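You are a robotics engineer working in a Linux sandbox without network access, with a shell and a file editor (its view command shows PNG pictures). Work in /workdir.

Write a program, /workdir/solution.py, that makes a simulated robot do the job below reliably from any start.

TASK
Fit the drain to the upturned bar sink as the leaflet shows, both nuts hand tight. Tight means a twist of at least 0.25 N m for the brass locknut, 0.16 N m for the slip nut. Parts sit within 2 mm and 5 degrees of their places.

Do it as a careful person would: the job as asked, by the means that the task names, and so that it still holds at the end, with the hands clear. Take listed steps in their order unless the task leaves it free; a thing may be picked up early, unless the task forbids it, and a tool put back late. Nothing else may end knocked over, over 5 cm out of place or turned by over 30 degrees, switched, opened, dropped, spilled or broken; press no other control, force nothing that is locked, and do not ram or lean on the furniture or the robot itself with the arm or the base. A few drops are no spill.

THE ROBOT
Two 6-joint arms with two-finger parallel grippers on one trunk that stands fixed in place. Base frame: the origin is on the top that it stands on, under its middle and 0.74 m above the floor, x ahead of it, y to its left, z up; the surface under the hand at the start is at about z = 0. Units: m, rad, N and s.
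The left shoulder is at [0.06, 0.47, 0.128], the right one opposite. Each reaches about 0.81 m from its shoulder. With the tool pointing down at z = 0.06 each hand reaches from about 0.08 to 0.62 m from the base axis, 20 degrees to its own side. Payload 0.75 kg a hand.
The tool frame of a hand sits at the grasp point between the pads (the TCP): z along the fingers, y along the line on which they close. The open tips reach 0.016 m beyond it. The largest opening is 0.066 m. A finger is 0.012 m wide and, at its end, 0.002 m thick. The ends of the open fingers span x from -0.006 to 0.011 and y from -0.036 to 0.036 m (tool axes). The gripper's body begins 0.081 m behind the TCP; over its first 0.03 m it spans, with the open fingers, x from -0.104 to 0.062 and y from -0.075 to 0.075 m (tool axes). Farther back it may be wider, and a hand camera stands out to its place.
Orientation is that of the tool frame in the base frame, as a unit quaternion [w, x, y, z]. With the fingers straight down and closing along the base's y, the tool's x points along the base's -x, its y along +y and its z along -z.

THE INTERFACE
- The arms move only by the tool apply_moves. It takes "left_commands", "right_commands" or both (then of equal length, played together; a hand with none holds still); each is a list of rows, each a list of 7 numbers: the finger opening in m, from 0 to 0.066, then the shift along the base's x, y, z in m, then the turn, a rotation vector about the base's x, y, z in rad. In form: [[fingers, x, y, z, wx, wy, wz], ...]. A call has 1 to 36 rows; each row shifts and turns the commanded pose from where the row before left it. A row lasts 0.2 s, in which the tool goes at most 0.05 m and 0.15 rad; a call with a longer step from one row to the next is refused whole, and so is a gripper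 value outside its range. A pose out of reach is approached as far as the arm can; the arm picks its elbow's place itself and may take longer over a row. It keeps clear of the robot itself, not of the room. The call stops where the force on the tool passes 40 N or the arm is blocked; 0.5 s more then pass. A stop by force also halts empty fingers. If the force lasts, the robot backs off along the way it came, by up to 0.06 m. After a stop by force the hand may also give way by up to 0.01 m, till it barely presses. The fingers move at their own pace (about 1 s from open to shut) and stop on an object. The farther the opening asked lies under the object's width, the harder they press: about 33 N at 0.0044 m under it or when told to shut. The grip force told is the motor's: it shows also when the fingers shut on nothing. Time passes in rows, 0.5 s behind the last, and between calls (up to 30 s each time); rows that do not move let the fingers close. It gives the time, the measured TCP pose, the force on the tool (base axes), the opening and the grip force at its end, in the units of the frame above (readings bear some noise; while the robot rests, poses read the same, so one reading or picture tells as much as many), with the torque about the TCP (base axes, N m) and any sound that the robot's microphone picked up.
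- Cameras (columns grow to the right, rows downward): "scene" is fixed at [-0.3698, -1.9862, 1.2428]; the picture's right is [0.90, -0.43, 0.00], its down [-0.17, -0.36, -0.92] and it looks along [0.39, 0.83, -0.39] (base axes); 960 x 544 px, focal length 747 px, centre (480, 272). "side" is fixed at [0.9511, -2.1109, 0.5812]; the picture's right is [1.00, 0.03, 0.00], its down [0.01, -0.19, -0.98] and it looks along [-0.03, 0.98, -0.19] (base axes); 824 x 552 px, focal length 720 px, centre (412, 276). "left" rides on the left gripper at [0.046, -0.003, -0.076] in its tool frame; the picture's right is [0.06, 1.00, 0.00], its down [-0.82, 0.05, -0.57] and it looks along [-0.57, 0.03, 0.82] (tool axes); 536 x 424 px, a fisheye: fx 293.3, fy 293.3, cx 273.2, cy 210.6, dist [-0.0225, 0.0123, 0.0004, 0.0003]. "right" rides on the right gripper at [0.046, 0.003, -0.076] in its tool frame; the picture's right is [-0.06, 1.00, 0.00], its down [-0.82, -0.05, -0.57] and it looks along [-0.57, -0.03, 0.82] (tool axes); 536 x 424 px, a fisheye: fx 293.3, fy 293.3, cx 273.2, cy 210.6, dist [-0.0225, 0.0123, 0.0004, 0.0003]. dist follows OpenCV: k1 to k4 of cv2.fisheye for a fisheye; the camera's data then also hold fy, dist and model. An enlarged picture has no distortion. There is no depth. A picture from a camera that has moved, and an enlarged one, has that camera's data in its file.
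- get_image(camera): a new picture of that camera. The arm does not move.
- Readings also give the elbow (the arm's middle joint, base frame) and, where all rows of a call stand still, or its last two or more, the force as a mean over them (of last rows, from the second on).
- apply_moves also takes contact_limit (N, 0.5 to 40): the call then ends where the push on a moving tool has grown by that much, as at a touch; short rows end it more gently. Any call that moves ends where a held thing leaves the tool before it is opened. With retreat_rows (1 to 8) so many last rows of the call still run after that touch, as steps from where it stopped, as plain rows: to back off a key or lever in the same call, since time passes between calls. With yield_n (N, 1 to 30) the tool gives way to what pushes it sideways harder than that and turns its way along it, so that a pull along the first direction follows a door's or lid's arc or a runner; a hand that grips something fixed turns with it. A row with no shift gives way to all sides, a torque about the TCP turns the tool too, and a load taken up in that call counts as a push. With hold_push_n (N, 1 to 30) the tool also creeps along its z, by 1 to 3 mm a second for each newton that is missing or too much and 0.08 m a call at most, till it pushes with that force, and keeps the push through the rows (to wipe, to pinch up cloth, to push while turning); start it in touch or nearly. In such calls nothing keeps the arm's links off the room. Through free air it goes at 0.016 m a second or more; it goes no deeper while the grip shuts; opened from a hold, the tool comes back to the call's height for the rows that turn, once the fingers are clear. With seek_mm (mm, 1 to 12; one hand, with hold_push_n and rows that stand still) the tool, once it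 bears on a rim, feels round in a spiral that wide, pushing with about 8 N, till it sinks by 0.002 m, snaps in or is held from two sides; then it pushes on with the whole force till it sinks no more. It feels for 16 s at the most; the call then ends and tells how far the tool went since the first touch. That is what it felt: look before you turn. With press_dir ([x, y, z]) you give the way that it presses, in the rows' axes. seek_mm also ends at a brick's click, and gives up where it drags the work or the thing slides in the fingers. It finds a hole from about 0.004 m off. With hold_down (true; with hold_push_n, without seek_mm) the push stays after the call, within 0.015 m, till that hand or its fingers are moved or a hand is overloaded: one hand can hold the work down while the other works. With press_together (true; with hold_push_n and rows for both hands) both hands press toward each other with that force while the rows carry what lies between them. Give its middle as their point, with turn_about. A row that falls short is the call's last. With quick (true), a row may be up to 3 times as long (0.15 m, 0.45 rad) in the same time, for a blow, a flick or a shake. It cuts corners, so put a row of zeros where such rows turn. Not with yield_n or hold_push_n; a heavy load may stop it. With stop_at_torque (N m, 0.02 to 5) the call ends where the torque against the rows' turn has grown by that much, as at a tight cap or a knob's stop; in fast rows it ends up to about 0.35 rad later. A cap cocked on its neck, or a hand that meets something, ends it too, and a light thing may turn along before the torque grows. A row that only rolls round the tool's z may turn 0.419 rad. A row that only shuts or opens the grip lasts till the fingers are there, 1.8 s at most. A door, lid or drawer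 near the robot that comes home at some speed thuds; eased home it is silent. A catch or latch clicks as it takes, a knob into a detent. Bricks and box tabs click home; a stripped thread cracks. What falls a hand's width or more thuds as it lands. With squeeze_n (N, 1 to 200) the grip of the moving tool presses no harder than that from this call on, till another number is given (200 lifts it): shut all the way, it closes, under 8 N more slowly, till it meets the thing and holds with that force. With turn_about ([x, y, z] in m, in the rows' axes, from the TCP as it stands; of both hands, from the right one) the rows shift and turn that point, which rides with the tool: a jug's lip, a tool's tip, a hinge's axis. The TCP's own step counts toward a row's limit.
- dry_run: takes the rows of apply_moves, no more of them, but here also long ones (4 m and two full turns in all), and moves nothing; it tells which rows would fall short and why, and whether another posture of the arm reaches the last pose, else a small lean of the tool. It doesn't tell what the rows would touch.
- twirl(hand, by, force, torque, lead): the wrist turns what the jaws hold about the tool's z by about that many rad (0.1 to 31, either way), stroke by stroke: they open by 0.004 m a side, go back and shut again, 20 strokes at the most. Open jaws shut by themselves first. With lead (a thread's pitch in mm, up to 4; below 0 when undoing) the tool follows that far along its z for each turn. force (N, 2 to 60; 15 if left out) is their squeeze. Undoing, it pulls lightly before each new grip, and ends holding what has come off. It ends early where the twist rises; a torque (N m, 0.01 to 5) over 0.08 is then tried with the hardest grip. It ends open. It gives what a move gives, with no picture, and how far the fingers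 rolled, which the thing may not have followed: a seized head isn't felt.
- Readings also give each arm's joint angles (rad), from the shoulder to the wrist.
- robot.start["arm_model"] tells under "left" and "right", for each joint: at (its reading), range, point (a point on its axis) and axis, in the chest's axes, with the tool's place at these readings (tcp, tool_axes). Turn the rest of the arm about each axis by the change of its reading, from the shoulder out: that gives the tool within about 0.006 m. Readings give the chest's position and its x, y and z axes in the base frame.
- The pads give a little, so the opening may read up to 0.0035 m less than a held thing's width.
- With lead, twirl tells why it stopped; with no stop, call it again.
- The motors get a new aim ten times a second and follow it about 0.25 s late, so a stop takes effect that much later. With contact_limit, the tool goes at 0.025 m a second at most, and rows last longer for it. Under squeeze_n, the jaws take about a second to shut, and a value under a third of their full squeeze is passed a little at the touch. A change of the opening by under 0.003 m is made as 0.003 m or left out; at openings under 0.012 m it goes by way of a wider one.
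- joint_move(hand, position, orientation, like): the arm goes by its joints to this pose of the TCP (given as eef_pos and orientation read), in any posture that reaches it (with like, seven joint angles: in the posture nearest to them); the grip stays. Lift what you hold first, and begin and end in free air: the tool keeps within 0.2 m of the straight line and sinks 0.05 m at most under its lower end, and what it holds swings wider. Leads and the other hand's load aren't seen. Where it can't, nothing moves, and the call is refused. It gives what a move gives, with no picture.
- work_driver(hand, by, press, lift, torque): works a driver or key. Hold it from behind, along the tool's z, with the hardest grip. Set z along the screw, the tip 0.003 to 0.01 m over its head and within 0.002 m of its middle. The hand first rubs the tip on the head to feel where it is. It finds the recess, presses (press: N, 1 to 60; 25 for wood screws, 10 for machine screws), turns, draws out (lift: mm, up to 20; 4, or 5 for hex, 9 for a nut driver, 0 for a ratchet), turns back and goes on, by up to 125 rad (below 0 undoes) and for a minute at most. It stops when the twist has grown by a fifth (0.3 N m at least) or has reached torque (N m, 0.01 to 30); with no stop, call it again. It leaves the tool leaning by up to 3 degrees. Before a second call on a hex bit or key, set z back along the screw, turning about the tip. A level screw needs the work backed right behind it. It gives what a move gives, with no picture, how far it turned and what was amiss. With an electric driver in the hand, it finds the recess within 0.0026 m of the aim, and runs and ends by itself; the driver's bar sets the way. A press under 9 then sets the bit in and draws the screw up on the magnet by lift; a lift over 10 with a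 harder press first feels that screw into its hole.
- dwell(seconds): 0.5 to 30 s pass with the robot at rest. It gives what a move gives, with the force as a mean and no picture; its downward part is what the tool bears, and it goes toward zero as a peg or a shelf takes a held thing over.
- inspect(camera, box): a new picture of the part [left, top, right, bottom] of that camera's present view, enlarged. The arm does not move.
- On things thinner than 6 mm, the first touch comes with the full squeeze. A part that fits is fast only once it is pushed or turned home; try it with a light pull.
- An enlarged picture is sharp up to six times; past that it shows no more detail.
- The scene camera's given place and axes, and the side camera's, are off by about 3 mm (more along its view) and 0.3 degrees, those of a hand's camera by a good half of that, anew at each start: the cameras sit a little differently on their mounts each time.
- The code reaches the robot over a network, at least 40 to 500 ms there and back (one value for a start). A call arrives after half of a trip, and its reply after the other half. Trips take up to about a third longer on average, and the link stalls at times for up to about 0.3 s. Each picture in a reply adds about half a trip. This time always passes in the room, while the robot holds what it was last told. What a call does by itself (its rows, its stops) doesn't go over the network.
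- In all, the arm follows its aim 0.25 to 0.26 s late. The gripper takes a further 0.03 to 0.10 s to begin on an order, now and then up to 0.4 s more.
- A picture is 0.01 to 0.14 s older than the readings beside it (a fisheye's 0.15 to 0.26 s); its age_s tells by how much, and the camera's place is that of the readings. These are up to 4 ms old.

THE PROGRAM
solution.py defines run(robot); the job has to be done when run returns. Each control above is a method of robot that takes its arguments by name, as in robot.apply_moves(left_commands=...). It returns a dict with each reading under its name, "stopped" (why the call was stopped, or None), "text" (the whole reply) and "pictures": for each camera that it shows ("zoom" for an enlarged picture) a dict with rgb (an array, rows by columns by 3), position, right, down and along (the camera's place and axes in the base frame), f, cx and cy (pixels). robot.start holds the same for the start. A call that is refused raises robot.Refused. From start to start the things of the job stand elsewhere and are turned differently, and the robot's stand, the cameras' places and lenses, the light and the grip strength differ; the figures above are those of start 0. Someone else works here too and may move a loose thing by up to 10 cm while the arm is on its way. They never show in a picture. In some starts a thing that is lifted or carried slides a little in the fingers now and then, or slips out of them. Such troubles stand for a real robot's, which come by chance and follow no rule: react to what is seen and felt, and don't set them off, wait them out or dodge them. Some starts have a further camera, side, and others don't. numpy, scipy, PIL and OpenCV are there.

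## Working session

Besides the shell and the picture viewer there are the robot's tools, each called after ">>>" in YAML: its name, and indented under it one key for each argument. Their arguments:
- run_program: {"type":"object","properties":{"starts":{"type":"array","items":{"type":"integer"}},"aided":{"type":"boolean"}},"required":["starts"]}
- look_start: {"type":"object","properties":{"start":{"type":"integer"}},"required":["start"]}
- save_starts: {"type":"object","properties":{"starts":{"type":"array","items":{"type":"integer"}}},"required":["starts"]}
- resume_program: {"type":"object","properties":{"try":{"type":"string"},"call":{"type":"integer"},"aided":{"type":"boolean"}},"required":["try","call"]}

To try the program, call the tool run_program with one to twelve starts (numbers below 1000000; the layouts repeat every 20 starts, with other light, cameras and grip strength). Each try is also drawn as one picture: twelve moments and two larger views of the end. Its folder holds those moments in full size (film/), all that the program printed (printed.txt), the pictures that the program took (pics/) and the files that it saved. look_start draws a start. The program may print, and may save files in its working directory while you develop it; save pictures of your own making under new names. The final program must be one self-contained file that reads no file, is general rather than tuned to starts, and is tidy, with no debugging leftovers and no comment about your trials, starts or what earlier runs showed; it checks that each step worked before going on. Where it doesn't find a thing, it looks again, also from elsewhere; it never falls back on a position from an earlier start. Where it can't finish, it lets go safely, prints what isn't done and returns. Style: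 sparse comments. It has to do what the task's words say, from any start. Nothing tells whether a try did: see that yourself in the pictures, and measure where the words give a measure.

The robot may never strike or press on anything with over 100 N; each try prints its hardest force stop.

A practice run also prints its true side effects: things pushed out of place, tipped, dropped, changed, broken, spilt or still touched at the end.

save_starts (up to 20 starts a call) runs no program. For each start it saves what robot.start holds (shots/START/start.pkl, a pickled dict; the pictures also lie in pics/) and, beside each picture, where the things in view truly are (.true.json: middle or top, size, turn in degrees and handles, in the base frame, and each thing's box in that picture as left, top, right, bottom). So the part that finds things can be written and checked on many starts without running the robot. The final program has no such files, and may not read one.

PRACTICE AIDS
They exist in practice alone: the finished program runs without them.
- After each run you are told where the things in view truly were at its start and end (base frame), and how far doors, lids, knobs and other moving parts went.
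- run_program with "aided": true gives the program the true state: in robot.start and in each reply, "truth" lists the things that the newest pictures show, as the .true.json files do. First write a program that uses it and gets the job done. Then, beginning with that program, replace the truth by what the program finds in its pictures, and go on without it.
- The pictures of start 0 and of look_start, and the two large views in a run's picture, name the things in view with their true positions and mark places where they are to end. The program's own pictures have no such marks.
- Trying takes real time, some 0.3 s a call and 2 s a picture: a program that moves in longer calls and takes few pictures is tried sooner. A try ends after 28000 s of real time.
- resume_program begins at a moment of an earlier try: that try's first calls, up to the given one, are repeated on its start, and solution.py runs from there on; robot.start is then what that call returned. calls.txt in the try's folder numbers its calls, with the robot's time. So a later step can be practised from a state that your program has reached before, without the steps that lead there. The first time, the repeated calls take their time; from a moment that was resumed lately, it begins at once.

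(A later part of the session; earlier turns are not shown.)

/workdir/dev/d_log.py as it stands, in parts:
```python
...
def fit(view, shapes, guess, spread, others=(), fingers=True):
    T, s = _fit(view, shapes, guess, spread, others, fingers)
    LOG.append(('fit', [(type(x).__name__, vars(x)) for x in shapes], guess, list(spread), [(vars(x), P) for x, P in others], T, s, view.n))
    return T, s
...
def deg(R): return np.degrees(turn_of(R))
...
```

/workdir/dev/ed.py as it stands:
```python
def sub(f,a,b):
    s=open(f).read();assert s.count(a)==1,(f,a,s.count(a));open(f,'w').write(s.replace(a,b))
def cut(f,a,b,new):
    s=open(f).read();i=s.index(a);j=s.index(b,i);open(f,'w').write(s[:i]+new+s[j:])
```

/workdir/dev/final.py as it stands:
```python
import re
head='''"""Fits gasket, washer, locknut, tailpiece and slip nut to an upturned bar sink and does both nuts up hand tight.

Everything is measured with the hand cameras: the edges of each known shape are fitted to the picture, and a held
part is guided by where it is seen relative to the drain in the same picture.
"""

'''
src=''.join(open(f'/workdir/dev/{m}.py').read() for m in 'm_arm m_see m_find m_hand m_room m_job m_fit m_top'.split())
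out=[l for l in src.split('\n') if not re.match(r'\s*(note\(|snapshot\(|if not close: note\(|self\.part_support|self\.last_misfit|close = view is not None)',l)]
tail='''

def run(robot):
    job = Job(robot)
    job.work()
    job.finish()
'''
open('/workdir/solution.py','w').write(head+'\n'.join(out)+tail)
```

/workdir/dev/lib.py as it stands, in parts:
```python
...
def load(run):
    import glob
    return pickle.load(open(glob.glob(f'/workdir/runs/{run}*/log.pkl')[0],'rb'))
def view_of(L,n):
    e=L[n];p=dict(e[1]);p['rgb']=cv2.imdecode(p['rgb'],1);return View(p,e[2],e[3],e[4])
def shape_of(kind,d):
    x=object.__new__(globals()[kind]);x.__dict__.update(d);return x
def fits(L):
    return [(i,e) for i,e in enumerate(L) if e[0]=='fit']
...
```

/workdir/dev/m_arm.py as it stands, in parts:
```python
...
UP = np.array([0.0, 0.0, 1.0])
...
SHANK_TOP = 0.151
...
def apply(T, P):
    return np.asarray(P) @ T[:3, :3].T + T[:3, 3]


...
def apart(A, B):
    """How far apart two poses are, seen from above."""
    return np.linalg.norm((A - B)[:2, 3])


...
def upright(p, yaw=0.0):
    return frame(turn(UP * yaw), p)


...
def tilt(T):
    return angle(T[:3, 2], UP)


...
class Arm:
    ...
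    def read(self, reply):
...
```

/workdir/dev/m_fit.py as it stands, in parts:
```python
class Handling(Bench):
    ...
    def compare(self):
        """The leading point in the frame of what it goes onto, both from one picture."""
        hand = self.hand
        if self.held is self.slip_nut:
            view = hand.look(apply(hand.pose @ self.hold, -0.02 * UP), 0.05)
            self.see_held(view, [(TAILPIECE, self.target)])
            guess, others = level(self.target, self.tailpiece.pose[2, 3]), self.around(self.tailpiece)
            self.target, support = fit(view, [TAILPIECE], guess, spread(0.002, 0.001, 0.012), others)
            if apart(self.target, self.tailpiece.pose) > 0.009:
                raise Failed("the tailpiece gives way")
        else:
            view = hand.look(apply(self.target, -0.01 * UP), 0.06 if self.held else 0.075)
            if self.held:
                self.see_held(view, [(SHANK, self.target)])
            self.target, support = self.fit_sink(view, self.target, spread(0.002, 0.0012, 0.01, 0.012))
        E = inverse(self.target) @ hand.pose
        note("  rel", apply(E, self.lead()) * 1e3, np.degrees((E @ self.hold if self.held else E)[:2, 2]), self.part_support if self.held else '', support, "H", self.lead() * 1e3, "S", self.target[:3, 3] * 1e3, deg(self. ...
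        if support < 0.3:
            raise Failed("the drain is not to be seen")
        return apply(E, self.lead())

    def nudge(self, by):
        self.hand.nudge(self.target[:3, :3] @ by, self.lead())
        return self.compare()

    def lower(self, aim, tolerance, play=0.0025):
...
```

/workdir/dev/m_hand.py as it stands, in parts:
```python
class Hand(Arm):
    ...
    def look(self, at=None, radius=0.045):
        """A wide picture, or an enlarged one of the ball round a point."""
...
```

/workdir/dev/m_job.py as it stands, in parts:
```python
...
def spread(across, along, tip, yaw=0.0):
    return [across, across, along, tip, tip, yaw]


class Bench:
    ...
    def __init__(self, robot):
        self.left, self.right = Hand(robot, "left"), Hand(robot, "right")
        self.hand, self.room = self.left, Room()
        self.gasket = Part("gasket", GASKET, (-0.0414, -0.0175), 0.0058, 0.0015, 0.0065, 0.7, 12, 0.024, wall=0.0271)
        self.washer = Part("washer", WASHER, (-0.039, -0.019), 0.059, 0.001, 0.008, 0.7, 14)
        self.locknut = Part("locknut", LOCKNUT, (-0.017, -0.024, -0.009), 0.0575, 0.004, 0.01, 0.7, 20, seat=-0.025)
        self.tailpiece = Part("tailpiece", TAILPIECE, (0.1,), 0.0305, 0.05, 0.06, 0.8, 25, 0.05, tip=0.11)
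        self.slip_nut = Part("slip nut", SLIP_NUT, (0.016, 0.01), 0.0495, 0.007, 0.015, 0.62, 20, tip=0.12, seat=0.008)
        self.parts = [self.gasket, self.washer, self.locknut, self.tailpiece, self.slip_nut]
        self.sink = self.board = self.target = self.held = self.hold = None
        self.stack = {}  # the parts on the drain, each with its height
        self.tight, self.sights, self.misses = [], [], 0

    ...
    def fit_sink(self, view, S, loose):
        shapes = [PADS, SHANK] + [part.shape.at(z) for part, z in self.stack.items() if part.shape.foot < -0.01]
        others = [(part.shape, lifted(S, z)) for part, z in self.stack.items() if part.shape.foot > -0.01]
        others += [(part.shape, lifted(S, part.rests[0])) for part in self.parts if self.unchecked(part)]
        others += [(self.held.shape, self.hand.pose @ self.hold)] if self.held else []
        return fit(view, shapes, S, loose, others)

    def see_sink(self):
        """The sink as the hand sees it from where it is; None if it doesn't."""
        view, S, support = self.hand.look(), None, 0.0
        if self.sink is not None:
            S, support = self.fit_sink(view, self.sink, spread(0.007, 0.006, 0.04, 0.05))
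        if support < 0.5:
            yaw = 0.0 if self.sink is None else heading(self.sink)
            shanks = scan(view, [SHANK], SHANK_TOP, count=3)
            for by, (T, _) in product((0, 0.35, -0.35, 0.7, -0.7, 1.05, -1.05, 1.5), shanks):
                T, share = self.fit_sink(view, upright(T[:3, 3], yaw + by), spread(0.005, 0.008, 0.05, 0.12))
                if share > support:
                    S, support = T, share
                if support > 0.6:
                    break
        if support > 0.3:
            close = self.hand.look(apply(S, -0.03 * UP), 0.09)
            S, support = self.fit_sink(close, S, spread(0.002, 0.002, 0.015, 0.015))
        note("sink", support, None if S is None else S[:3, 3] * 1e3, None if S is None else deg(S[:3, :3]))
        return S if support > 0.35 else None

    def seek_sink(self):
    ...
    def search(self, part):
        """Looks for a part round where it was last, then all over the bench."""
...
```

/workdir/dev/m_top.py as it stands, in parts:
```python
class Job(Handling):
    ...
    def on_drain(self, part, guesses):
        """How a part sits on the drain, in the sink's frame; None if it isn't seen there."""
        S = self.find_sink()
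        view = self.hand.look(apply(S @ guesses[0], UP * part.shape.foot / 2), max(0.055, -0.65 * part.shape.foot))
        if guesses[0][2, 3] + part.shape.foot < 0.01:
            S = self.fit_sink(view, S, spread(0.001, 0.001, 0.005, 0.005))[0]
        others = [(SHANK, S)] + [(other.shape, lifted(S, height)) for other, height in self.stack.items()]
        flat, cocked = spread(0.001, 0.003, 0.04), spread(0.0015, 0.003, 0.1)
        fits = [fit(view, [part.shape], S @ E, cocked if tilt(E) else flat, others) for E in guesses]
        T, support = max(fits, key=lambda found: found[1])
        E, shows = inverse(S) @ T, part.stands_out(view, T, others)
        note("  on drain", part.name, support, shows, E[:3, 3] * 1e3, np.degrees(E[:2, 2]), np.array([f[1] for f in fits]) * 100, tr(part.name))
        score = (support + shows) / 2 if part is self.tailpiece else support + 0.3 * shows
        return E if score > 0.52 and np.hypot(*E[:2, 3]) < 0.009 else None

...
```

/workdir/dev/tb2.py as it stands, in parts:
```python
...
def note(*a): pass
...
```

```bash
cd /workdir; python3 - <<'E'
import glob,re,collections
import numpy as np
R=collections.defaultdict(list)
for f in sorted(glob.glob('runs/0[5-7]*/trace.txt')):
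    if int(f[5:8])<58: continue
    for l in open(f):
        m=re.search(r'on drain (\D+) (\S+) (\S+) \[(.*?)\] \[(.*?)\] \[.*?\] \(\[(.*?)\], \[(.*?)\], (\d+)\)',l)
        if not m: continue
        s,h=float(m[2]),float(m[3]);c=[float(x) for x in m[6].split(',')];E=[float(x) for x in m[4].split()]
        on=c[2]>.1 and abs(c[2]-(.151+E[2]/1000-{'tailpiece':.054,'slip nut':.009,'locknut':.006}.get(m[1],.002)))<.008
        sc=(s+h)/2 if m[1]=='tailpiece' else s+.3*h
        R[m[1],on].append((round(sc,2),s,h,f[5:18].split('/')[0]))
for k in sorted(R):
    v=sorted(R[k]);print(k,len(v),v[:5] if k[1] else v[-6:])
E
```

```text
('gasket', False) 11 [(0.4, 0.25, 0.5, '070_start105'), (0.42, 0.22, 0.66, '060_start19'), (0.46, 0.26, 0.65, '060_start19'), (0.48, 0.28, 0.65, '060_start19'), (0.5, 0.31, 0.63, '060_start19'), (0.58, 0.36, 0.72, '059_start19')]
('gasket', True) 103 [(0.35, 0.24, 0.36, '070_start105'), (0.39, 0.25, 0.46, '070_start105'), (0.4, 0.23, 0.57, '070_start105'), (0.41, 0.26, 0.5, '070_start105'), (0.42, 0.26, 0.54, '070_start105')]
('locknut', False) 3 [(0.4, 0.23, 0.56, '074_start113'), (0.44, 0.28, 0.53, '074_start113'), (0.5, 0.36, 0.48, '074_start113')]
('locknut', True) 47 [(0.76, 0.61, 0.49, '059_start23'), (0.78, 0.64, 0.47, '070_start107'), (0.78, 0.71, 0.24, '074_start114'), (0.81, 0.65, 0.54, '074_start112'), (0.81, 0.73, 0.28, '058_start10')]
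('slip nut', False) 102 [(0.35, 0.27, 0.28, '059_start23'), (0.35, 0.28, 0.24, '059_start23'), (0.35, 0.33, 0.08, '059_start23'), (0.36, 0.27, 0.3, '059_start23'), (0.37, 0.28, 0.31, '059_start23'), (0.39, 0.35, 0.13, '059_start23')]
('slip nut', True) 47 [(0.5, 0.46, 0.12, '068_start14'), (0.53, 0.43, 0.34, '074_start112'), (0.59, 0.48, 0.38, '074_start117'), (0.63, 0.47, 0.54, '067_start13'), (0.63, 0.52, 0.37, '059_start18')]
('tailpiece', False) 195 [(0.15, 0.3, 0.0, '059_start14'), (0.15, 0.31, 0.0, '059_start14'), (0.15, 0.31, 0.0, '059_start14'), (0.15, 0.31, 0.0, '059_start14'), (0.15, 0.31, 0.0, '059_start14'), (0.24, 0.29, 0.19, '073_start12')]
('tailpiece', True) 47 [(0.24, 0.49, 0.0, '059_start23'), (0.26, 0.52, 0.0, '058_start9'), (0.26, 0.52, 0.0, '059_start15'), (0.27, 0.53, 0.0, '059_start25'), (0.3, 0.61, 0.0, '059_start13')]
('washer', True) 48 [(0.76, 0.46, 1.0, '068_start24'), (0.79, 0.49, 1.0, '070_start108'), (0.79, 0.49, 1.0, '070_start111'), (0.83, 0.53, 1.0, '074_start118'), (0.85, 0.55, 1.0, '059_start15')]
```

```bash
cd /workdir; grep -h "on drain gasket" runs/06[1-9]*/trace.txt runs/07[1-9]*/trace.txt | awk '{print $7+0.3*$8, $0}' | sort -n | head -8 | cut -c1-200; grep "on drain gasket" runs/059_start19/trace.txt runs/060_start19/trace.txt | cut -c1-210 | head -20;  grep -h "on drain slip" runs/06[1-9]*/trace.txt runs/07*/trace.txt | awk '{print $8+0.3*$9, $0}' | sort -n | head -8 | cut -c1-200
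```

```text
0.76 [76 L184 112s]   on drain gasket 0.46 1.00 [ -0.6   1.6 -40.4] [ 1.4 -0.1] [46.1 14.7 30.5 29.6 22.1 25.3 40.1 28.7 11.8 16.5 22.7 21.1 14.8 17.4] ([0.202, 0.091, 0.108], [0.105, 0.11], 0)
0.772 [121 L288 135s]   on drain gasket 0.49 0.94 [  1.   -0.6 -39.3] [-1.  -0.8] [49.  14.7 20.6 27.7 29.7 27.1 29.6 21.  11.8 23.3 19.4 17.7 13.1 20.8] ([0.203, 0.089, 0.108], [0.105, 0.11], 0)
0.799 [162 L383 222s]   on drain gasket 0.58 0.73 [ -0.1  -1.6 -28.9] [-19.4   6.5] [27.8 20.4 23.1 22.7 32.9 36.4 57.9 56.2 18.  24.1 26.5 20.5 19.6 17.9] ([0.301, 0.14, 0.121], [0.105, 0.137], 20)
0.815 [140 L155 179s]   on drain gasket 0.53 0.95 [  2.   -1.8 -28.1] [17.1 -2. ] [10.  26.8 41.9 53.2 22.7 22.9 18.2 12.5] ([0.303, 0.14, 0.122], [0.106, 0.137], 18)
0.817 [133 L198 177s]   on drain gasket 0.52 0.99 [  2.1  -1.5 -42.1] [0.4 0.7] [51.5 16.6 17.2 22.9 24.  30.5 24.5 26.1] ([0.303, 0.14, 0.108], [0.105, 0.11], 0)
0.818 [89 L213 130s]   on drain gasket 0.59 0.76 [  3.1   2.3 -28.3] [21.8 -0.9] [22.2 24.7 27.  58.5 23.5 12.  17.2 21.1 27.9 24.5 10.8 16.8 24.8 18.5] ([0.253, 0.04, 0.122], [0.106, 0.138], 22)
0.821 [82 L21 94s]   on drain gasket 0.59 0.77 [  1.7   0.5 -27.9] [ 15.3 -17.5] [25.7 22.7 58.5 57.6 24.7 18.3 22.7 32.3] ([0.203, 0.089, 0.122], [0.104, 0.14], 23)
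0.825 [79 L193 99s]   on drain gasket 0.54 0.95 [  0.5  -1.9 -42.5] [-0.2  1.2] [53.6 14.6 16.5 26.9 29.5 25.9 27.2 22.8 20.6 22.  22.5 19.  23.3 22.4] ([0.251, 0.14, 0.108], [0.105, 0.11], 0)
runs/059_start19/trace.txt:[85 L196 125s]   on drain gasket 0.64 0.80 [ -0.4  -2.6 -28.2] [-18.1 -10.4] [31.5 22.  17.3 22.5 22.  21.5 63.  64.2] ([0.301, 0.139, 0.122], [0.107, 0.137], 22)
runs/059_start19/trace.txt:[119 L272 166s]   on drain gasket 0.25 0.41 [ -0.1  -0.9 -25.7] [10.5 31.3] [16.2 21.6 18.1 19.1 25.1 15.3 15.5 24. ] ([0.291, 0.137, 0.142], [0.118, 0.166], 32)
runs/059_start19/trace.txt:[123 L290 171s]   on drain gasket 0.36 0.72 [  1.5   0.2 -16.9] [-4.7 -8.7] [18.7 31.2 36.2 32.3 28.2 28.7 23.8 31.3] ([0.291, 0.137, 0.142], [0.118, 0.166], 32)
runs/059_start19/trace.txt:[161 L374 217s]   on drain gasket 0.45 0.72 [ -0.   -0.6 -24.4] [  1.8 -21.6] [22.1 20.7 33.9 20.  18.3 28.8 19.9 45. ] ([0.294, 0.136, 0.122], [0.103, 0.14], 22)
runs/059_start19/trace.txt:[195 L450 259s]   on drain gasket 0.61 0.98 [  1.   -3.3 -28.1] [  1.6 -20.3] [21.8 22.7 60.4 18.  24.1 31.  20.2 60.9] ([0.294, 0.136, 0.122], [0.103, 0.14], 22)
runs/059_start19/trace.txt:[227 L522 298s]   on drain gasket 0.62 0.73 [  0.1  -1.6 -28.6] [-17.5   7.4] [34.6 19.5 21.4 23.4 27.5 39.2 61.6 54.8] ([0.293, 0.138, 0.122], [0.108, 0.136], 18)
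runs/059_start19/trace.txt:[265 L606 342s]   on drain gasket 0.62 0.80 [ -0.4  -1.5 -28.2] [-21.7   3.7] [25.7 21.5 23.3 25.4 18.3 43.5 62.4 60.9] ([0.298, 0.138, 0.122], [0.105, 0.139], 22)
runs/059_start19/trace.txt:[299 L682 384s]   on drain gasket 0.56 0.99 [  1.2  -2.2 -42.2] [0.4 0.7] [56.  17.2 15.8 23.1 28.9 25.1 31.8 31.3] ([0.299, 0.137, 0.108], [0.105, 0.11], 0)
runs/060_start19/trace.txt:[85 L21 126s]   on drain gasket 0.64 0.85 [ -0.4  -2.7 -28.3] [-18.3 -10.1] [28.9 19.3 21.7 18.3 30.3 22.5 63.8 62.6] ([0.301, 0.139, 0.122], [0.107, 0.137], 22)
runs/060_start19/trace.txt:[115 L89 167s]   on drain gasket 0.58 0.72 [  1.    0.4 -28.3] [ 2.4 22.3] [18.1 16.1 26.9 25.  58.4 49.8 28.1 24.6] ([0.302, 0.141, 0.122], [0.103, 0.14], 22)
runs/060_start19/trace.txt:[147 L161 207s]   on drain gasket 0.18 0.65 [  0.   -0.5 -25.6] [ -5.2 -23.5] [16.  17.2 18.1 14.9 15.  16.5 17.4 18.1] ([0.303, 0.139, 0.14], [0.12, 0.16], 25)
runs/060_start19/trace.txt:[151 L179 212s]   on drain gasket 0.26 0.65 [  0.3  -2.3 -27.7] [-12.1  24.5] [18.1 23.  21.  24.6 23.1 25.7 24.4 20.7] ([0.303, 0.139, 0.14], [0.12, 0.16], 25)
runs/060_start19/trace.txt:[155 L197 220s]   on drain gasket 0.31 0.63 [  1.1  -1.1 -19.2] [ 18.9 -16.5] [17.6 22.6 31.2 20.5 27.5 20.3 23.5 15.3] ([0.303, 0.139, 0.14], [0.12, 0.16], 25)
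runs/060_start19/trace.txt:[160 L216 226s]   on drain gasket 0.22 0.66 [  0.1  -0.7 -25.6] [ -4.9 -23.2] [11.8 16.7 20.7 11.  18.3 16.7 17.6 22.1] ([0.303, 0.139, 0.14], [0.12, 0.16], 25)
runs/060_start19/trace.txt:[164 L234 232s]   on drain gasket 0.28 0.65 [ -0.2  -2.2 -26.7] [-13.8  25.6] [17.8 12.6 23.8 15.4 24.3 27.8 27.6 23.1] ([0.303, 0.139, 0.14], [0.12, 0.16], 25)
runs/060_start19/trace.txt:[168 L252 240s]   on drain gasket 0.26 0.16 [ -0.1  -0.  -25.2] [ 8.  26.3] [13.6 25.5 18.1 18.1 26.  21.9 24.2 16.1] ([0.303, 0.139, 0.14], [0.12, 0.16], 25)
0.225 [397 L165 513s]   on drain slip nut 0.21 0.05 [-0.3  0.5 11.1] [ 0.3 -0.4] [20.7 19.9] ([0.351, 0.14, 0.241], [0.22, 0.262], 20)
0.253 [393 L153 509s]   on drain slip nut 0.22 0.11 [ 0.  -0.3  9.7] [-1.7  2.3] [18.5 21.9] ([0.351, 0.14, 0.241], [0.22, 0.262], 20)
0.344 [401 L177 519s]   on drain slip nut 0.20 0.48 [ 0.9 -0.   8.9] [0.5 0.9] [17.3 19.8] ([0.351, 0.14, 0.241], [0.22, 0.262], 20)
0.496 [509 L1046 674s]   on drain slip nut 0.46 0.12 [-0.8  0.7 16.1] [ 0.3 -0.8] [46.5 45.9] ([0.351, 0.141, 0.158], [0.148, 0.167], 0)
0.532 [402 L846 693s]   on drain slip nut 0.43 0.34 [-0.7  0.7 16.1] [-0.6  0.9] [41.8 42.7] ([0.302, 0.139, 0.158], [0.148, 0.167], 0)
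0.594 [526 L1137 728s]   on drain slip nut 0.48 0.38 [ 1.1 -1.6 15.5] [-0.5  0.2] [47.5 48.3] ([0.352, 0.09, 0.158], [0.148, 0.167], 0)
0.626 [396 L845 580s]   on drain slip nut 0.53 0.32 [ 0.4 -0.5 15.1] [-0.7 -0.5] [52.7 50.3] ([0.35, 0.042, 0.158], [0.148, 0.167], 0)
0.632 [405 L193 523s]   on drain slip nut 0.47 0.54 [ 2.4 -0.5 98.6] [19.9 -0.1] [ 9.9 47.1 45.5 45.  18.7 12.1 17.1] ([0.351, 0.14, 0.241], [0.22, 0.262], 20)
```

```bash
cd /workdir/dev; python3 - <<'E'
from ed import *
sub('m_job.py','''        view, S, support = self.hand.look(), None, 0.0
        if self.sink is not None:
            S, support = self.fit_sink(view, self.sink, spread(0.007, 0.006, 0.04, 0.05))
        if support < 0.5:
''','''        view, S, support = self.hand.look(), None, 0.0
        askew, astray = (0.015, 0.012) if self.board is not None else (0.04, 0.05)
        if self.sink is not None:
            S, support = self.fit_sink(view, self.sink, spread(0.007, 0.006, askew, 0.05))
        if support < 0.5:
''')
sub('m_job.py','''upright(T[:3, 3], yaw + by), spread(0.005, 0.008, 0.05, 0.12))
''','''upright(T[:3, 3], yaw + by), spread(0.005, 0.008, askew + 0.01, 0.12))
''')
sub('m_job.py','''                T, share = self.fit_sink(view, upright(T[:3, 3], yaw + by), spread(0.005, 0.008, askew + 0.01, 0.12))
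''','''                T, share = self.fit_sink(view, upright(T[:3, 3], yaw + by), spread(0.005, 0.008, askew + 0.01, 0.12))
''')
sub('m_job.py','''        if support > 0.3:
            close = self.hand.look(apply(S, -0.03 * UP), 0.09)
            S, support = self.fit_sink(close, S, spread(0.002, 0.002, 0.015, 0.015))
        note("sink", support, None if S is None else S[:3, 3] * 1e3, None if S is None else deg(S[:3, :3]))
        return S if support > 0.35 else None
''','''        if support < 0.3:
            return None
        close = self.hand.look(apply(S, -0.03 * UP), 0.09)
        S, support = self.fit_sink(close, S, spread(0.002, 0.002, 0.015, 0.015))
        note("sink", support, S[:3, 3] * 1e3, deg(S[:3, :3]))
        expected = self.sink is not None and apart(S, self.sink) < 0.03
        return S if support > (0.35 if expected else 0.55) and abs(S[2, 3] - SHANK_TOP) < astray else None
''')
sub('m_job.py','0.0305, 0.05, 0.06, 0.8, 25','0.0305, 0.05, 0.06, 0.7, 25')
sub('m_top.py','''        return E if score > 0.52 and np.hypot(*E[:2, 3]) < 0.009 else None''','''        return E if score > (0.46 if part is self.slip_nut else 0.6) and np.hypot(*E[:2, 3]) < 0.009 else None''')
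E
cat > tb4.py <<'E'
from lib import *
np.set_printoptions(precision=1,floatmode="fixed",sign=" ")
import glob
R=[]
for run in sys.argv[1:]:
    L=load(run);F=fits(L);k=0
    prep=int(open(f'/workdir/runs/{run}/trace.txt').read().split('SNAP prep')[0].split(' L')[-1].split()[0])
    for j,(i,e) in enumerate(F):
        if e[3][:4]==[.007,.007,.006,.04] and e[6]>=.5:
            z=F[j+1][1]
            if i<prep: R.append((run,i,0,z[6],z[6],np.degrees(tilt(z[5])),0,z[5][2,3]*1e3-151,0));continue
            sh=[shape_of(*x) for x in e[1]];o=lambda e:[(shape_of('Lathe',a),P) for a,P in e[4]]
            S,s=fit(view_of(L,e[7]),sh,e[2],spread(.007,.006,.015,.05),o(e))
            S,s=fit(view_of(L,z[7]),sh,S,z[3],o(z))
            R.append((run,i,1,z[6],s,np.degrees(tilt(z[5])),np.degrees(tilt(S)),z[5][2,3]*1e3-151,S[2,3]*1e3-151))
A=np.array([r[2:] for r in R]);P=A[A[:,0]==0];A=A[A[:,0]==1]
print('prep: support',P[:,1].min(),'tilt',P[:,3].max(),'dz',np.abs(P[:,5]).max())
print(len(A),'support',A[:,1:3].mean(0)*100,A[:,1:3].min(0)*100,'tilt',A[:,3:5].mean(0),A[:,3:5].max(0),'dz',np.abs(A[:,5:]).max(0))
for r in R:
    if r[2] and (abs(r[3]-r[4])>.06 or max(r[5:7])>1.8): print(r[:2],np.array(r[3:5])*100,np.array(r[5:]))
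E
python3 tb4.py 074_start11{2,3,4,5,6,7} > /tmp/o1 2>&1 & python3 tb4.py 074_start11{8,9} 074_start12{0,1,2,3} > /tmp/o2 2>&1; wait; cat /tmp/o1 /tmp/o2
```

```text
prep: support 0.6903060078620911 tilt 4.91030125531857 dz 8.084577753892944
82 support [ 76.8  77.1] [ 45.4  59.0] tilt [ 0.5  0.4] [ 5.5  1.3] dz [ 3.0  2.0]
('074_start115', 745) [ 45.4  71.8] [ 5.5  0.0  3.0  0.2]
prep: support 0.6152086853981018 tilt 7.189563872967038 dz 9.109854558868477
78 support [ 74.9  74.9] [ 49.7  50.2] tilt [ 0.4  0.4] [ 1.2  1.2] dz [ 2.9  1.8]
```

```bash
cd /workdir/dev; python3 final.py; cd ..; python3 -m py_compile solution.py; awk 'length>120' solution.py | wc -l; grep -n "note\|snapshot\|TRUTH\|pickle\|open(" solution.py; python3 - <<'E'
import ast,collections,re
src=open('/workdir/solution.py').read();t=ast.parse(src)
words=collections.Counter(re.findall(r'[A-Za-z_]\w*',src))
for n in ast.walk(t):
    names=[]
    if isinstance(n,(ast.FunctionDef,ast.ClassDef)): names=[n.name]
    elif isinstance(n,(ast.Import,ast.ImportFrom)): names=[a.asname or a.name for a in n.names]
    elif isinstance(n,ast.Attribute) and isinstance(n.ctx,ast.Store): names=[n.attr]
    for x in names:
        if words[x]<2: print('unused',x)
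    if isinstance(n,ast.FunctionDef):
        st={m.id for m in ast.walk(n) if isinstance(m,ast.Name) and isinstance(m.ctx,ast.Store)}|{a.arg for a in n.args.args}
        ld={m.id for m in ast.walk(n) if isinstance(m,ast.Name) and isinstance(m.ctx,ast.Load)}
        if st-ld-{'_','self'}: print(n.name,st-ld-{'_','self'})
import builtins
g={m.id for m in ast.walk(t) if isinstance(m,ast.Name) and isinstance(m.ctx,ast.Store)}|{a.arg for m in ast.walk(t) if isinstance(m,ast.arguments) for a in m.args+m.kwonlyargs+[x for x in (m.vararg,m.kwarg) if x]}|{n.name for n in ast.walk(t) if isinstance(n,(ast.FunctionDef,ast.ClassDef,ast.ExceptHandler))}|{a.asname or a.name for n in ast.walk(t) if isinstance(n,(ast.Import,ast.ImportFrom)) for a in n.names}|set(dir(builtins))
print({m.id for m in ast.walk(t) if isinstance(m,ast.Name)}-g)
E
mkdir -p dev/bak6; cp dev/m_*.py dev/bak6/; cp solution.py dev/bak6/final_b.py
```

```text
0
unused run
set()
```

>>> run_program:
  starts: [124,125,126,127,128,129,130,131,132,133,134,135]
  aided: false

```text
start 124: the program ran to its end; ended at 1141 s after 615 calls; force stops 0; side effects: none; picture: runs/075_start124/film.png
truly, at the start (base frame, m): drain gasket middle [0.172, -0.156, 0.023], turned -92.0 degrees; friction washer middle [0.169, -0.252, 0.022], turned -92.0 degrees; flanged tailpiece middle [0.344, -0.21, 0.058], turned -92.0 degrees; brass locknut middle [0.25, -0.193, 0.019], turned -102.0 degrees; slip nut middle [0.325, -0.282, 0.022], turned -61.0 degrees; drain parts board middle [0.254, -0.207, 0.01], turned -92.0 degrees; sink drain leaflet middle [0.505, -0.14, 0.133], turned -91.0 degrees
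truly, at the end (base frame, m): drain gasket middle [0.252, 0.04, 0.107], turned -102.0 degrees; friction washer middle [0.252, 0.042, 0.111], turned -38.0 degrees; flanged tailpiece middle [0.251, 0.041, 0.197], turned -69.0 degrees; brass locknut middle [0.252, 0.041, 0.119], turned -84.0 degrees; slip nut middle [0.252, 0.041, 0.149], turned 0.0 degrees; drain parts board middle [0.253, -0.208, 0.01], turned -92.0 degrees; sink drain leaflet middle [0.505, -0.14, 0.133], turned -91.0 degrees

start 125: the program ran to its end; ended at 983 s after 676 calls; force stops 0; side effects: none; picture: runs/075_start125/film.png
truly, at the start (base frame, m): drain gasket middle [0.126, -0.092, 0.023], turned -85.0 degrees; friction washer middle [0.135, -0.187, 0.022], turned -85.0 degrees; flanged tailpiece middle [0.303, -0.124, 0.058], turned -85.0 degrees; brass locknut middle [0.201, -0.069, 0.019], turned -4.0 degrees; slip nut middle [0.319, -0.229, 0.018], turned 13.0 degrees; sink drain leaflet middle [0.47, -0.151, 0.133], turned -89.0 degrees; drain parts board middle [0.213, -0.132, 0.01], turned -85.0 degrees; screen panel middle [0.71, 0.37, 0.149], turned -90.0 degrees; upturned bar sink middle [0.202, 0.14, 0.076], turned -90.0 degrees
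truly, at the end (base frame, m): drain gasket middle [0.202, 0.139, 0.107], turned 176.0 degrees; friction washer middle [0.203, 0.14, 0.111], turned -31.0 degrees; flanged tailpiece middle [0.203, 0.141, 0.197], turned -81.0 degrees; brass locknut middle [0.202, 0.14, 0.119], turned 26.0 degrees; slip nut middle [0.202, 0.14, 0.149], turned -87.0 degrees; upturned bar sink middle [0.202, 0.14, 0.076], turned -90.0 degrees; sink drain leaflet middle [0.47, -0.151, 0.133], turned -89.0 degrees; screen panel middle [0.71, 0.37, 0.149], turned -90.0 degrees; drain parts board middle [0.216, -0.133, 0.01], turned -85.0 degrees
Trying again: the left arm was stopped in row 4 (left hand): the held thing left the tool; the commanded pose is now the measured one.
Trying again: the locknut has slipped out.

start 126: the program ran to its end; ended at 907 s after 650 calls; force stops 0; side effects: none; picture: runs/075_start126/film.png
truly, at the start (base frame, m): drain gasket middle [0.219, -0.072, 0.023], turned -90.0 degrees; friction washer middle [0.219, -0.168, 0.022], turned -90.0 degrees; flanged tailpiece middle [0.392, -0.12, 0.058], turned -90.0 degrees; brass locknut middle [0.322, -0.048, 0.019], turned 104.0 degrees; slip nut middle [0.31, -0.194, 0.022], turned -109.0 degrees; upturned bar sink middle [0.302, 0.14, 0.076], turned -90.0 degrees; drain parts board middle [0.302, -0.12, 0.01], turned -90.0 degrees; sink drain leaflet middle [0.561, -0.127, 0.133], turned -86.0 degrees
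truly, at the end (base frame, m): drain gasket middle [0.302, 0.141, 0.107], turned -60.0 degrees; friction washer middle [0.3, 0.141, 0.111], turned -37.0 degrees; flanged tailpiece middle [0.3, 0.142, 0.197], turned -83.0 degrees; brass locknut middle [0.3, 0.142, 0.119], turned 132.0 degrees; slip nut middle [0.3, 0.142, 0.149], turned -159.0 degrees; upturned bar sink middle [0.3, 0.142, 0.076], turned -90.0 degrees; drain parts board middle [0.302, -0.12, 0.01], turned -90.0 degrees

start 127: the program ran to its end; ended at 1214 s after 665 calls; force stops 0; side effects: none; picture: runs/075_start127/film.png
truly, at the start (base frame, m): drain gasket middle [0.212, -0.069, 0.023], turned -86.0 degrees; friction washer middle [0.218, -0.165, 0.022], turned -86.0 degrees; flanged tailpiece middle [0.388, -0.106, 0.058], turned -86.0 degrees; brass locknut middle [0.31, -0.062, 0.019], turned -86.0 degrees; slip nut middle [0.369, -0.212, 0.018], turned -27.0 degrees; upturned bar sink middle [0.302, 0.14, 0.076], turned -90.0 degrees; drain parts board middle [0.298, -0.111, 0.01], turned -86.0 degrees; sink drain leaflet middle [0.564, -0.183, 0.133], turned -86.0 degrees
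truly, at the end (base frame, m): drain gasket middle [0.299, 0.141, 0.107], turned -55.0 degrees; friction washer middle [0.299, 0.142, 0.111], turned -45.0 degrees; flanged tailpiece middle [0.299, 0.143, 0.197], turned -79.0 degrees; brass locknut middle [0.3, 0.143, 0.119], turned -102.0 degrees; slip nut middle [0.3, 0.143, 0.149], turned -19.0 degrees; upturned bar sink middle [0.3, 0.143, 0.076], turned -90.0 degrees; sink drain leaflet middle [0.564, -0.183, 0.133], turned -86.0 degrees
Trying again: the locknut is not where it was.

start 128: the program ran to its end; ended at 908 s after 648 calls; force stops 0; side effects: none; picture: runs/075_start128/film.png
truly, at the start (base frame, m): drain gasket middle [0.17, -0.113, 0.023], turned -92.0 degrees; friction washer middle [0.166, -0.209, 0.022], turned -92.0 degrees; flanged tailpiece middle [0.341, -0.169, 0.058], turned -92.0 degrees; brass locknut middle [0.37, -0.261, 0.015], turned -15.0 degrees; slip nut middle [0.37, -0.095, 0.022], turned 117.0 degrees; sink drain leaflet middle [0.522, -0.2, 0.133], turned -90.0 degrees; drain parts board middle [0.251, -0.165, 0.01], turned -92.0 degrees; screen panel middle [0.76, 0.32, 0.149], turned -90.0 degrees
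truly, at the end (base frame, m): drain gasket middle [0.251, 0.09, 0.107], turned -58.0 degrees; friction washer middle [0.253, 0.091, 0.111], turned -42.0 degrees; flanged tailpiece middle [0.251, 0.09, 0.197], turned -67.0 degrees; brass locknut middle [0.252, 0.09, 0.119], turned 83.0 degrees; slip nut middle [0.252, 0.09, 0.149], turned 115.0 degrees; sink drain leaflet middle [0.522, -0.2, 0.133], turned -90.0 degrees; drain parts board middle [0.251, -0.166, 0.01], turned -93.0 degrees; upturned bar sink middle [0.252, 0.09, 0.076], turned -90.0 degrees

start 129: the program ran to its end; ended at 903 s after 646 calls; force stops 0; side effects: none; picture: runs/075_start129/film.png
truly, at the start (base frame, m): drain gasket middle [0.183, -0.079, 0.023], turned -88.0 degrees; friction washer middle [0.185, -0.175, 0.022], turned -88.0 degrees; flanged tailpiece middle [0.357, -0.122, 0.058], turned -88.0 degrees; brass locknut middle [0.271, -0.05, 0.019], turned 171.0 degrees; slip nut middle [0.288, -0.196, 0.022], turned -174.0 degrees; sink drain leaflet middle [0.531, -0.111, 0.133], turned -90.0 degrees; drain parts board middle [0.267, -0.125, 0.01], turned -88.0 degrees; screen panel middle [0.76, 0.37, 0.149], turned -90.0 degrees; upturned bar sink middle [0.252, 0.14, 0.076], turned -90.0 degrees
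truly, at the end (base frame, m): drain gasket middle [0.253, 0.141, 0.107], turned -63.0 degrees; friction washer middle [0.253, 0.141, 0.111], turned -39.0 degrees; flanged tailpiece middle [0.252, 0.141, 0.197], turned -82.0 degrees; brass locknut middle [0.252, 0.141, 0.119], turned -129.0 degrees; slip nut middle [0.252, 0.141, 0.149], turned 152.0 degrees; upturned bar sink middle [0.252, 0.141, 0.076], turned -90.0 degrees; drain parts board middle [0.267, -0.125, 0.01], turned -88.0 degrees

start 130: the program ran to its end; ended at 955 s after 655 calls; force stops 0; side effects: none; picture: runs/075_start130/film.png
truly, at the start (base frame, m): drain gasket middle [0.269, -0.122, 0.023], turned -90.0 degrees; friction washer middle [0.269, -0.218, 0.022], turned -90.0 degrees; flanged tailpiece middle [0.442, -0.17, 0.058], turned -90.0 degrees; brass locknut middle [0.367, -0.122, 0.019], turned -90.0 degrees; slip nut middle [0.451, -0.244, 0.022], turned 120.0 degrees; upturned bar sink middle [0.352, 0.09, 0.076], turned -90.0 degrees; drain parts board middle [0.352, -0.17, 0.01], turned -90.0 degrees; sink drain leaflet middle [0.622, -0.17, 0.133], turned -87.0 degrees
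truly, at the end (base frame, m): drain gasket middle [0.35, 0.09, 0.107], turned -46.0 degrees; friction washer middle [0.35, 0.09, 0.111], turned -43.0 degrees; flanged tailpiece middle [0.351, 0.091, 0.197], turned -75.0 degrees; brass locknut middle [0.351, 0.091, 0.119], turned -45.0 degrees; slip nut middle [0.351, 0.091, 0.149], turned 27.0 degrees; drain parts board middle [0.352, -0.17, 0.01], turned -90.0 degrees; upturned bar sink middle [0.351, 0.091, 0.076], turned -90.0 degrees

start 131: the program ran to its end; ended at 868 s after 610 calls; force stops 0; side effects: none; picture: runs/075_start131/film.png
truly, at the start (base frame, m): drain gasket middle [0.169, -0.122, 0.023], turned -90.0 degrees; friction washer middle [0.169, -0.218, 0.022], turned -90.0 degrees; flanged tailpiece middle [0.342, -0.17, 0.058], turned -90.0 degrees; brass locknut middle [0.282, -0.089, 0.019], turned -12.0 degrees; slip nut middle [0.284, -0.26, 0.022], turned 178.0 degrees; sink drain leaflet middle [0.511, -0.201, 0.133], turned -92.0 degrees; drain parts board middle [0.252, -0.17, 0.01], turned -90.0 degrees
truly, at the end (base frame, m): drain gasket middle [0.252, 0.09, 0.107], turned -68.0 degrees; friction washer middle [0.253, 0.091, 0.111], turned -38.0 degrees; flanged tailpiece middle [0.252, 0.09, 0.197], turned -40.0 degrees; brass locknut middle [0.253, 0.09, 0.119], turned 30.0 degrees; slip nut middle [0.253, 0.09, 0.149], turned 174.0 degrees; sink drain leaflet middle [0.511, -0.201, 0.133], turned -92.0 degrees; drain parts board middle [0.251, -0.171, 0.01], turned -90.0 degrees
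Trying again: the locknut is not where it was.

start 132: the program ran to its end; ended at 892 s after 612 calls; force stops 0; side effects: none; picture: runs/075_start132/film.png
truly, at the start (base frame, m): drain gasket middle [0.211, -0.058, 0.023], turned -96.0 degrees; friction washer middle [0.201, -0.153, 0.022], turned -96.0 degrees; flanged tailpiece middle [0.378, -0.123, 0.058], turned -96.0 degrees; brass locknut middle [0.308, -0.068, 0.019], turned -96.0 degrees; slip nut middle [0.28, -0.216, 0.019], turned -131.0 degrees; upturned bar sink middle [0.302, 0.14, 0.076], turned -90.0 degrees; drain parts board middle [0.288, -0.114, 0.01], turned -96.0 degrees; sink drain leaflet middle [0.576, -0.133, 0.133], turned -92.0 degrees
truly, at the end (base frame, m): drain gasket middle [0.301, 0.14, 0.107], turned -54.0 degrees; friction washer middle [0.303, 0.139, 0.111], turned -46.0 degrees; flanged tailpiece middle [0.302, 0.14, 0.197], turned -90.0 degrees; brass locknut middle [0.302, 0.14, 0.119], turned -67.0 degrees; slip nut middle [0.302, 0.14, 0.149], turned -116.0 degrees; upturned bar sink middle [0.302, 0.14, 0.076], turned -90.0 degrees

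start 133: the program ran to its end; ended at 1323 s after 758 calls; force stops 0; side effects: none; picture: runs/075_start133/film.png
truly, at the start (base frame, m): drain gasket middle [0.261, -0.074, 0.023], turned -86.0 degrees; friction washer middle [0.268, -0.17, 0.022], turned -86.0 degrees; flanged tailpiece middle [0.437, -0.11, 0.058], turned -86.0 degrees; brass locknut middle [0.359, -0.067, 0.019], turned -86.0 degrees; slip nut middle [0.394, -0.194, 0.022], turned 92.0 degrees; upturned bar sink middle [0.352, 0.14, 0.076], turned -90.0 degrees; drain parts board middle [0.348, -0.116, 0.01], turned -86.0 degrees; sink drain leaflet middle [0.605, -0.097, 0.133], turned -87.0 degrees
truly, at the end (base frame, m): drain gasket middle [0.349, 0.142, 0.107], turned -65.0 degrees; friction washer middle [0.348, 0.141, 0.111], turned -55.0 degrees; flanged tailpiece middle [0.347, 0.143, 0.197], turned -60.0 degrees; brass locknut middle [0.348, 0.142, 0.119], turned -79.0 degrees; slip nut middle [0.348, 0.142, 0.149], turned 45.0 degrees; upturned bar sink middle [0.348, 0.142, 0.076], turned -91.0 degrees

start 134: the program ran to its end; ended at 1033 s after 704 calls; force stops 0; side effects: none; picture: runs/075_start134/film.png
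truly, at the start (base frame, m): drain gasket middle [0.269, -0.072, 0.023], turned -90.0 degrees; friction washer middle [0.269, -0.168, 0.022], turned -90.0 degrees; flanged tailpiece middle [0.442, -0.12, 0.058], turned -90.0 degrees; brass locknut middle [0.387, -0.044, 0.019], turned 153.0 degrees; slip nut middle [0.448, -0.209, 0.022], turned 98.0 degrees; upturned bar sink middle [0.352, 0.14, 0.076], turned -90.0 degrees; drain parts board middle [0.352, -0.12, 0.01], turned -90.0 degrees; sink drain leaflet middle [0.614, -0.15, 0.133], turned -95.0 degrees
truly, at the end (base frame, m): drain gasket middle [0.35, 0.141, 0.107], turned -43.0 degrees; friction washer middle [0.35, 0.14, 0.111], turned -42.0 degrees; flanged tailpiece middle [0.35, 0.142, 0.197], turned -102.0 degrees; brass locknut middle [0.351, 0.141, 0.119], turned 82.0 degrees; slip nut middle [0.351, 0.141, 0.149], turned -6.0 degrees; upturned bar sink middle [0.351, 0.141, 0.076], turned -91.0 degrees

start 135: the program ran to its end; ended at 976 s after 661 calls; force stops 0; side effects: none; picture: runs/075_start135/film.png
truly, at the start (base frame, m): drain gasket middle [0.145, -0.073, 0.023], turned -87.0 degrees; friction washer middle [0.15, -0.169, 0.022], turned -87.0 degrees; flanged tailpiece middle [0.321, -0.112, 0.058], turned -87.0 degrees; brass locknut middle [0.229, -0.104, 0.019], turned 19.0 degrees; slip nut middle [0.35, -0.203, 0.019], turned 94.0 degrees; upturned bar sink middle [0.252, 0.14, 0.076], turned -90.0 degrees; drain parts board middle [0.231, -0.117, 0.01], turned -87.0 degrees; sink drain leaflet middle [0.514, -0.097, 0.133], turned -96.0 degrees
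truly, at the end (base frame, m): drain gasket middle [0.251, 0.143, 0.107], turned -63.0 degrees; friction washer middle [0.252, 0.145, 0.111], turned -43.0 degrees; flanged tailpiece middle [0.251, 0.145, 0.197], turned -82.0 degrees; brass locknut middle [0.251, 0.144, 0.119], turned 7.0 degrees; slip nut middle [0.251, 0.144, 0.149], turned 166.0 degrees; upturned bar sink middle [0.251, 0.144, 0.076], turned -90.0 degrees
```

```bash
cd /workdir; ls runs/075_start125 runs/075_start125/film; tail -14 runs/075_start125/calls.txt | cut -c1-260; cat runs/075_*/printed.txt
```

```text
runs/075_start125:
calls.txt
film
film.png
pics
printed.txt
solution.py

runs/075_start125/film:
00_0s.png
01_41s.png
02_84s.png
03_111s.png
04_161s.png
05_230s.png
06_319s.png
07_453s.png
08_630s.png
09_737s.png
10_867s.png
11_983s.png
663 959.1 s apply_moves
664 960.8 s apply_moves
665 962.4 s apply_moves
666 964.3 s apply_moves
667 966.0 s apply_moves
668 967.6 s apply_moves
669 969.3 s apply_moves
670 970.1 s apply_moves
671 971.3 s apply_moves
672 972.8 s apply_moves
673 972.9 s inspect
674 975.4 s apply_moves
675 982.2 s apply_moves
676 983.2 s apply_moves
Trying again: the left arm was stopped in row 4 (left hand): the held thing left the tool; the commanded pose is now the measured one.
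Trying again: the locknut has slipped out.
Trying again: the locknut is not where it was.
Trying again: the locknut is not where it was.
```

View /workdir/runs/075_start125/film.png

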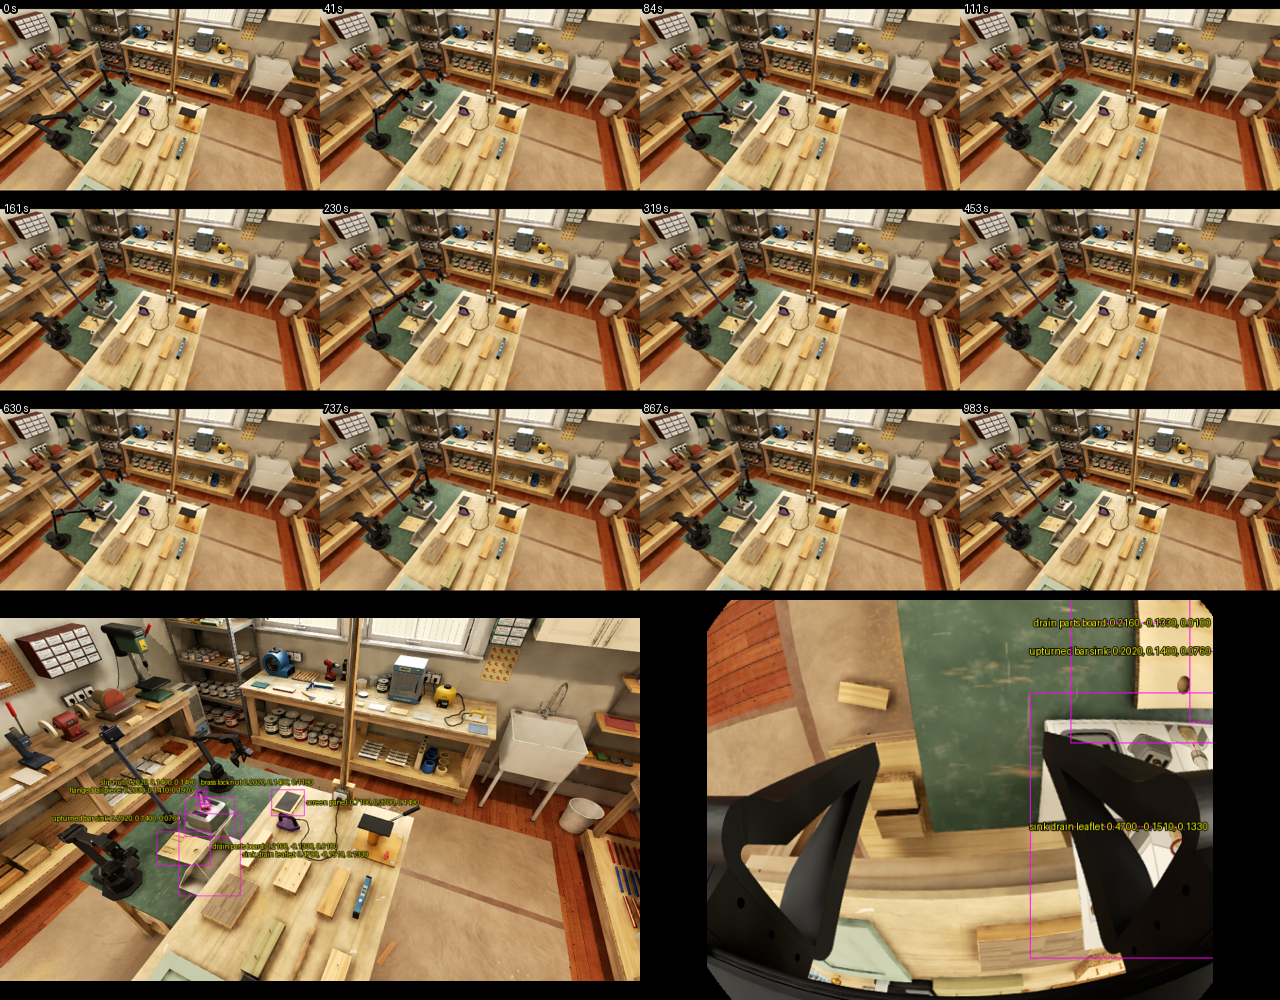

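```bash
cd /workdir; cmp solution.py dev/bak6/final_b.py && echo same; python3 -m py_compile solution.py && echo compiled; wc -l solution.py; grep -nE "open\(|pickle|truth|imwrite|np\.load|\.save\(" solution.py; ls runs | tail -14; ls runs/075_start125 runs/075_start125/film; ls runs/075_start125/pics | tail -6; for d in runs/075_start*; do echo "== $d"; cat $d/printed.txt | tail -8; done
```

```text
same
compiled
1599 solution.py
074_start122
074_start123
075_start124
075_start125
075_start126
075_start127
075_start128
075_start129
075_start130
075_start131
075_start132
075_start133
075_start134
075_start135
runs/075_start125:
calls.txt
film
film.png
pics
printed.txt
solution.py

runs/075_start125/film:
00_0s.png
01_41s.png
02_84s.png
03_111s.png
04_161s.png
05_230s.png
06_319s.png
07_453s.png
08_630s.png
09_737s.png
10_867s.png
11_983s.png
701_zoom.json
701_zoom.png
713_zoom.json
713_zoom.png
727_zoom.json
727_zoom.png
== runs/075_start124
== runs/075_start125
Trying again: the left arm was stopped in row 4 (left hand): the held thing left the tool; the commanded pose is now the measured one.
Trying again: the locknut has slipped out.
== runs/075_start126
== runs/075_start127
Trying again: the locknut is not where it was.
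== runs/075_start128
== runs/075_start129
== runs/075_start130
== runs/075_start131
Trying again: the locknut is not where it was.
== runs/075_start132
== runs/075_start133
== runs/075_start134
== runs/075_start135
```

View /workdir/runs/075_start125/pics/727_zoom.png

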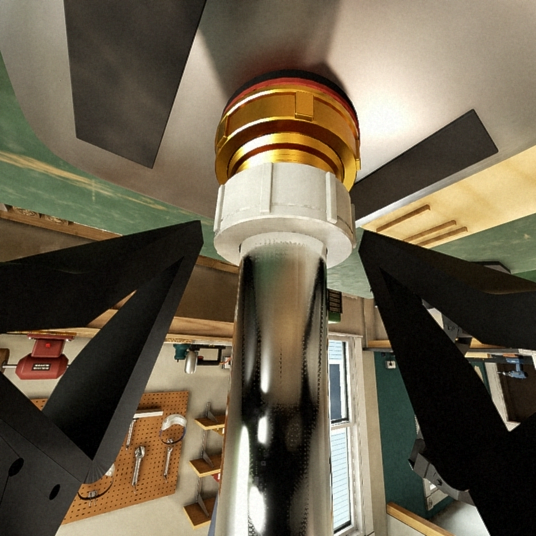

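```bash
cd /workdir; cmp solution.py runs/075_start125/solution.py && echo "solution.py is the tested file"
```

```text
solution.py is the tested file
```

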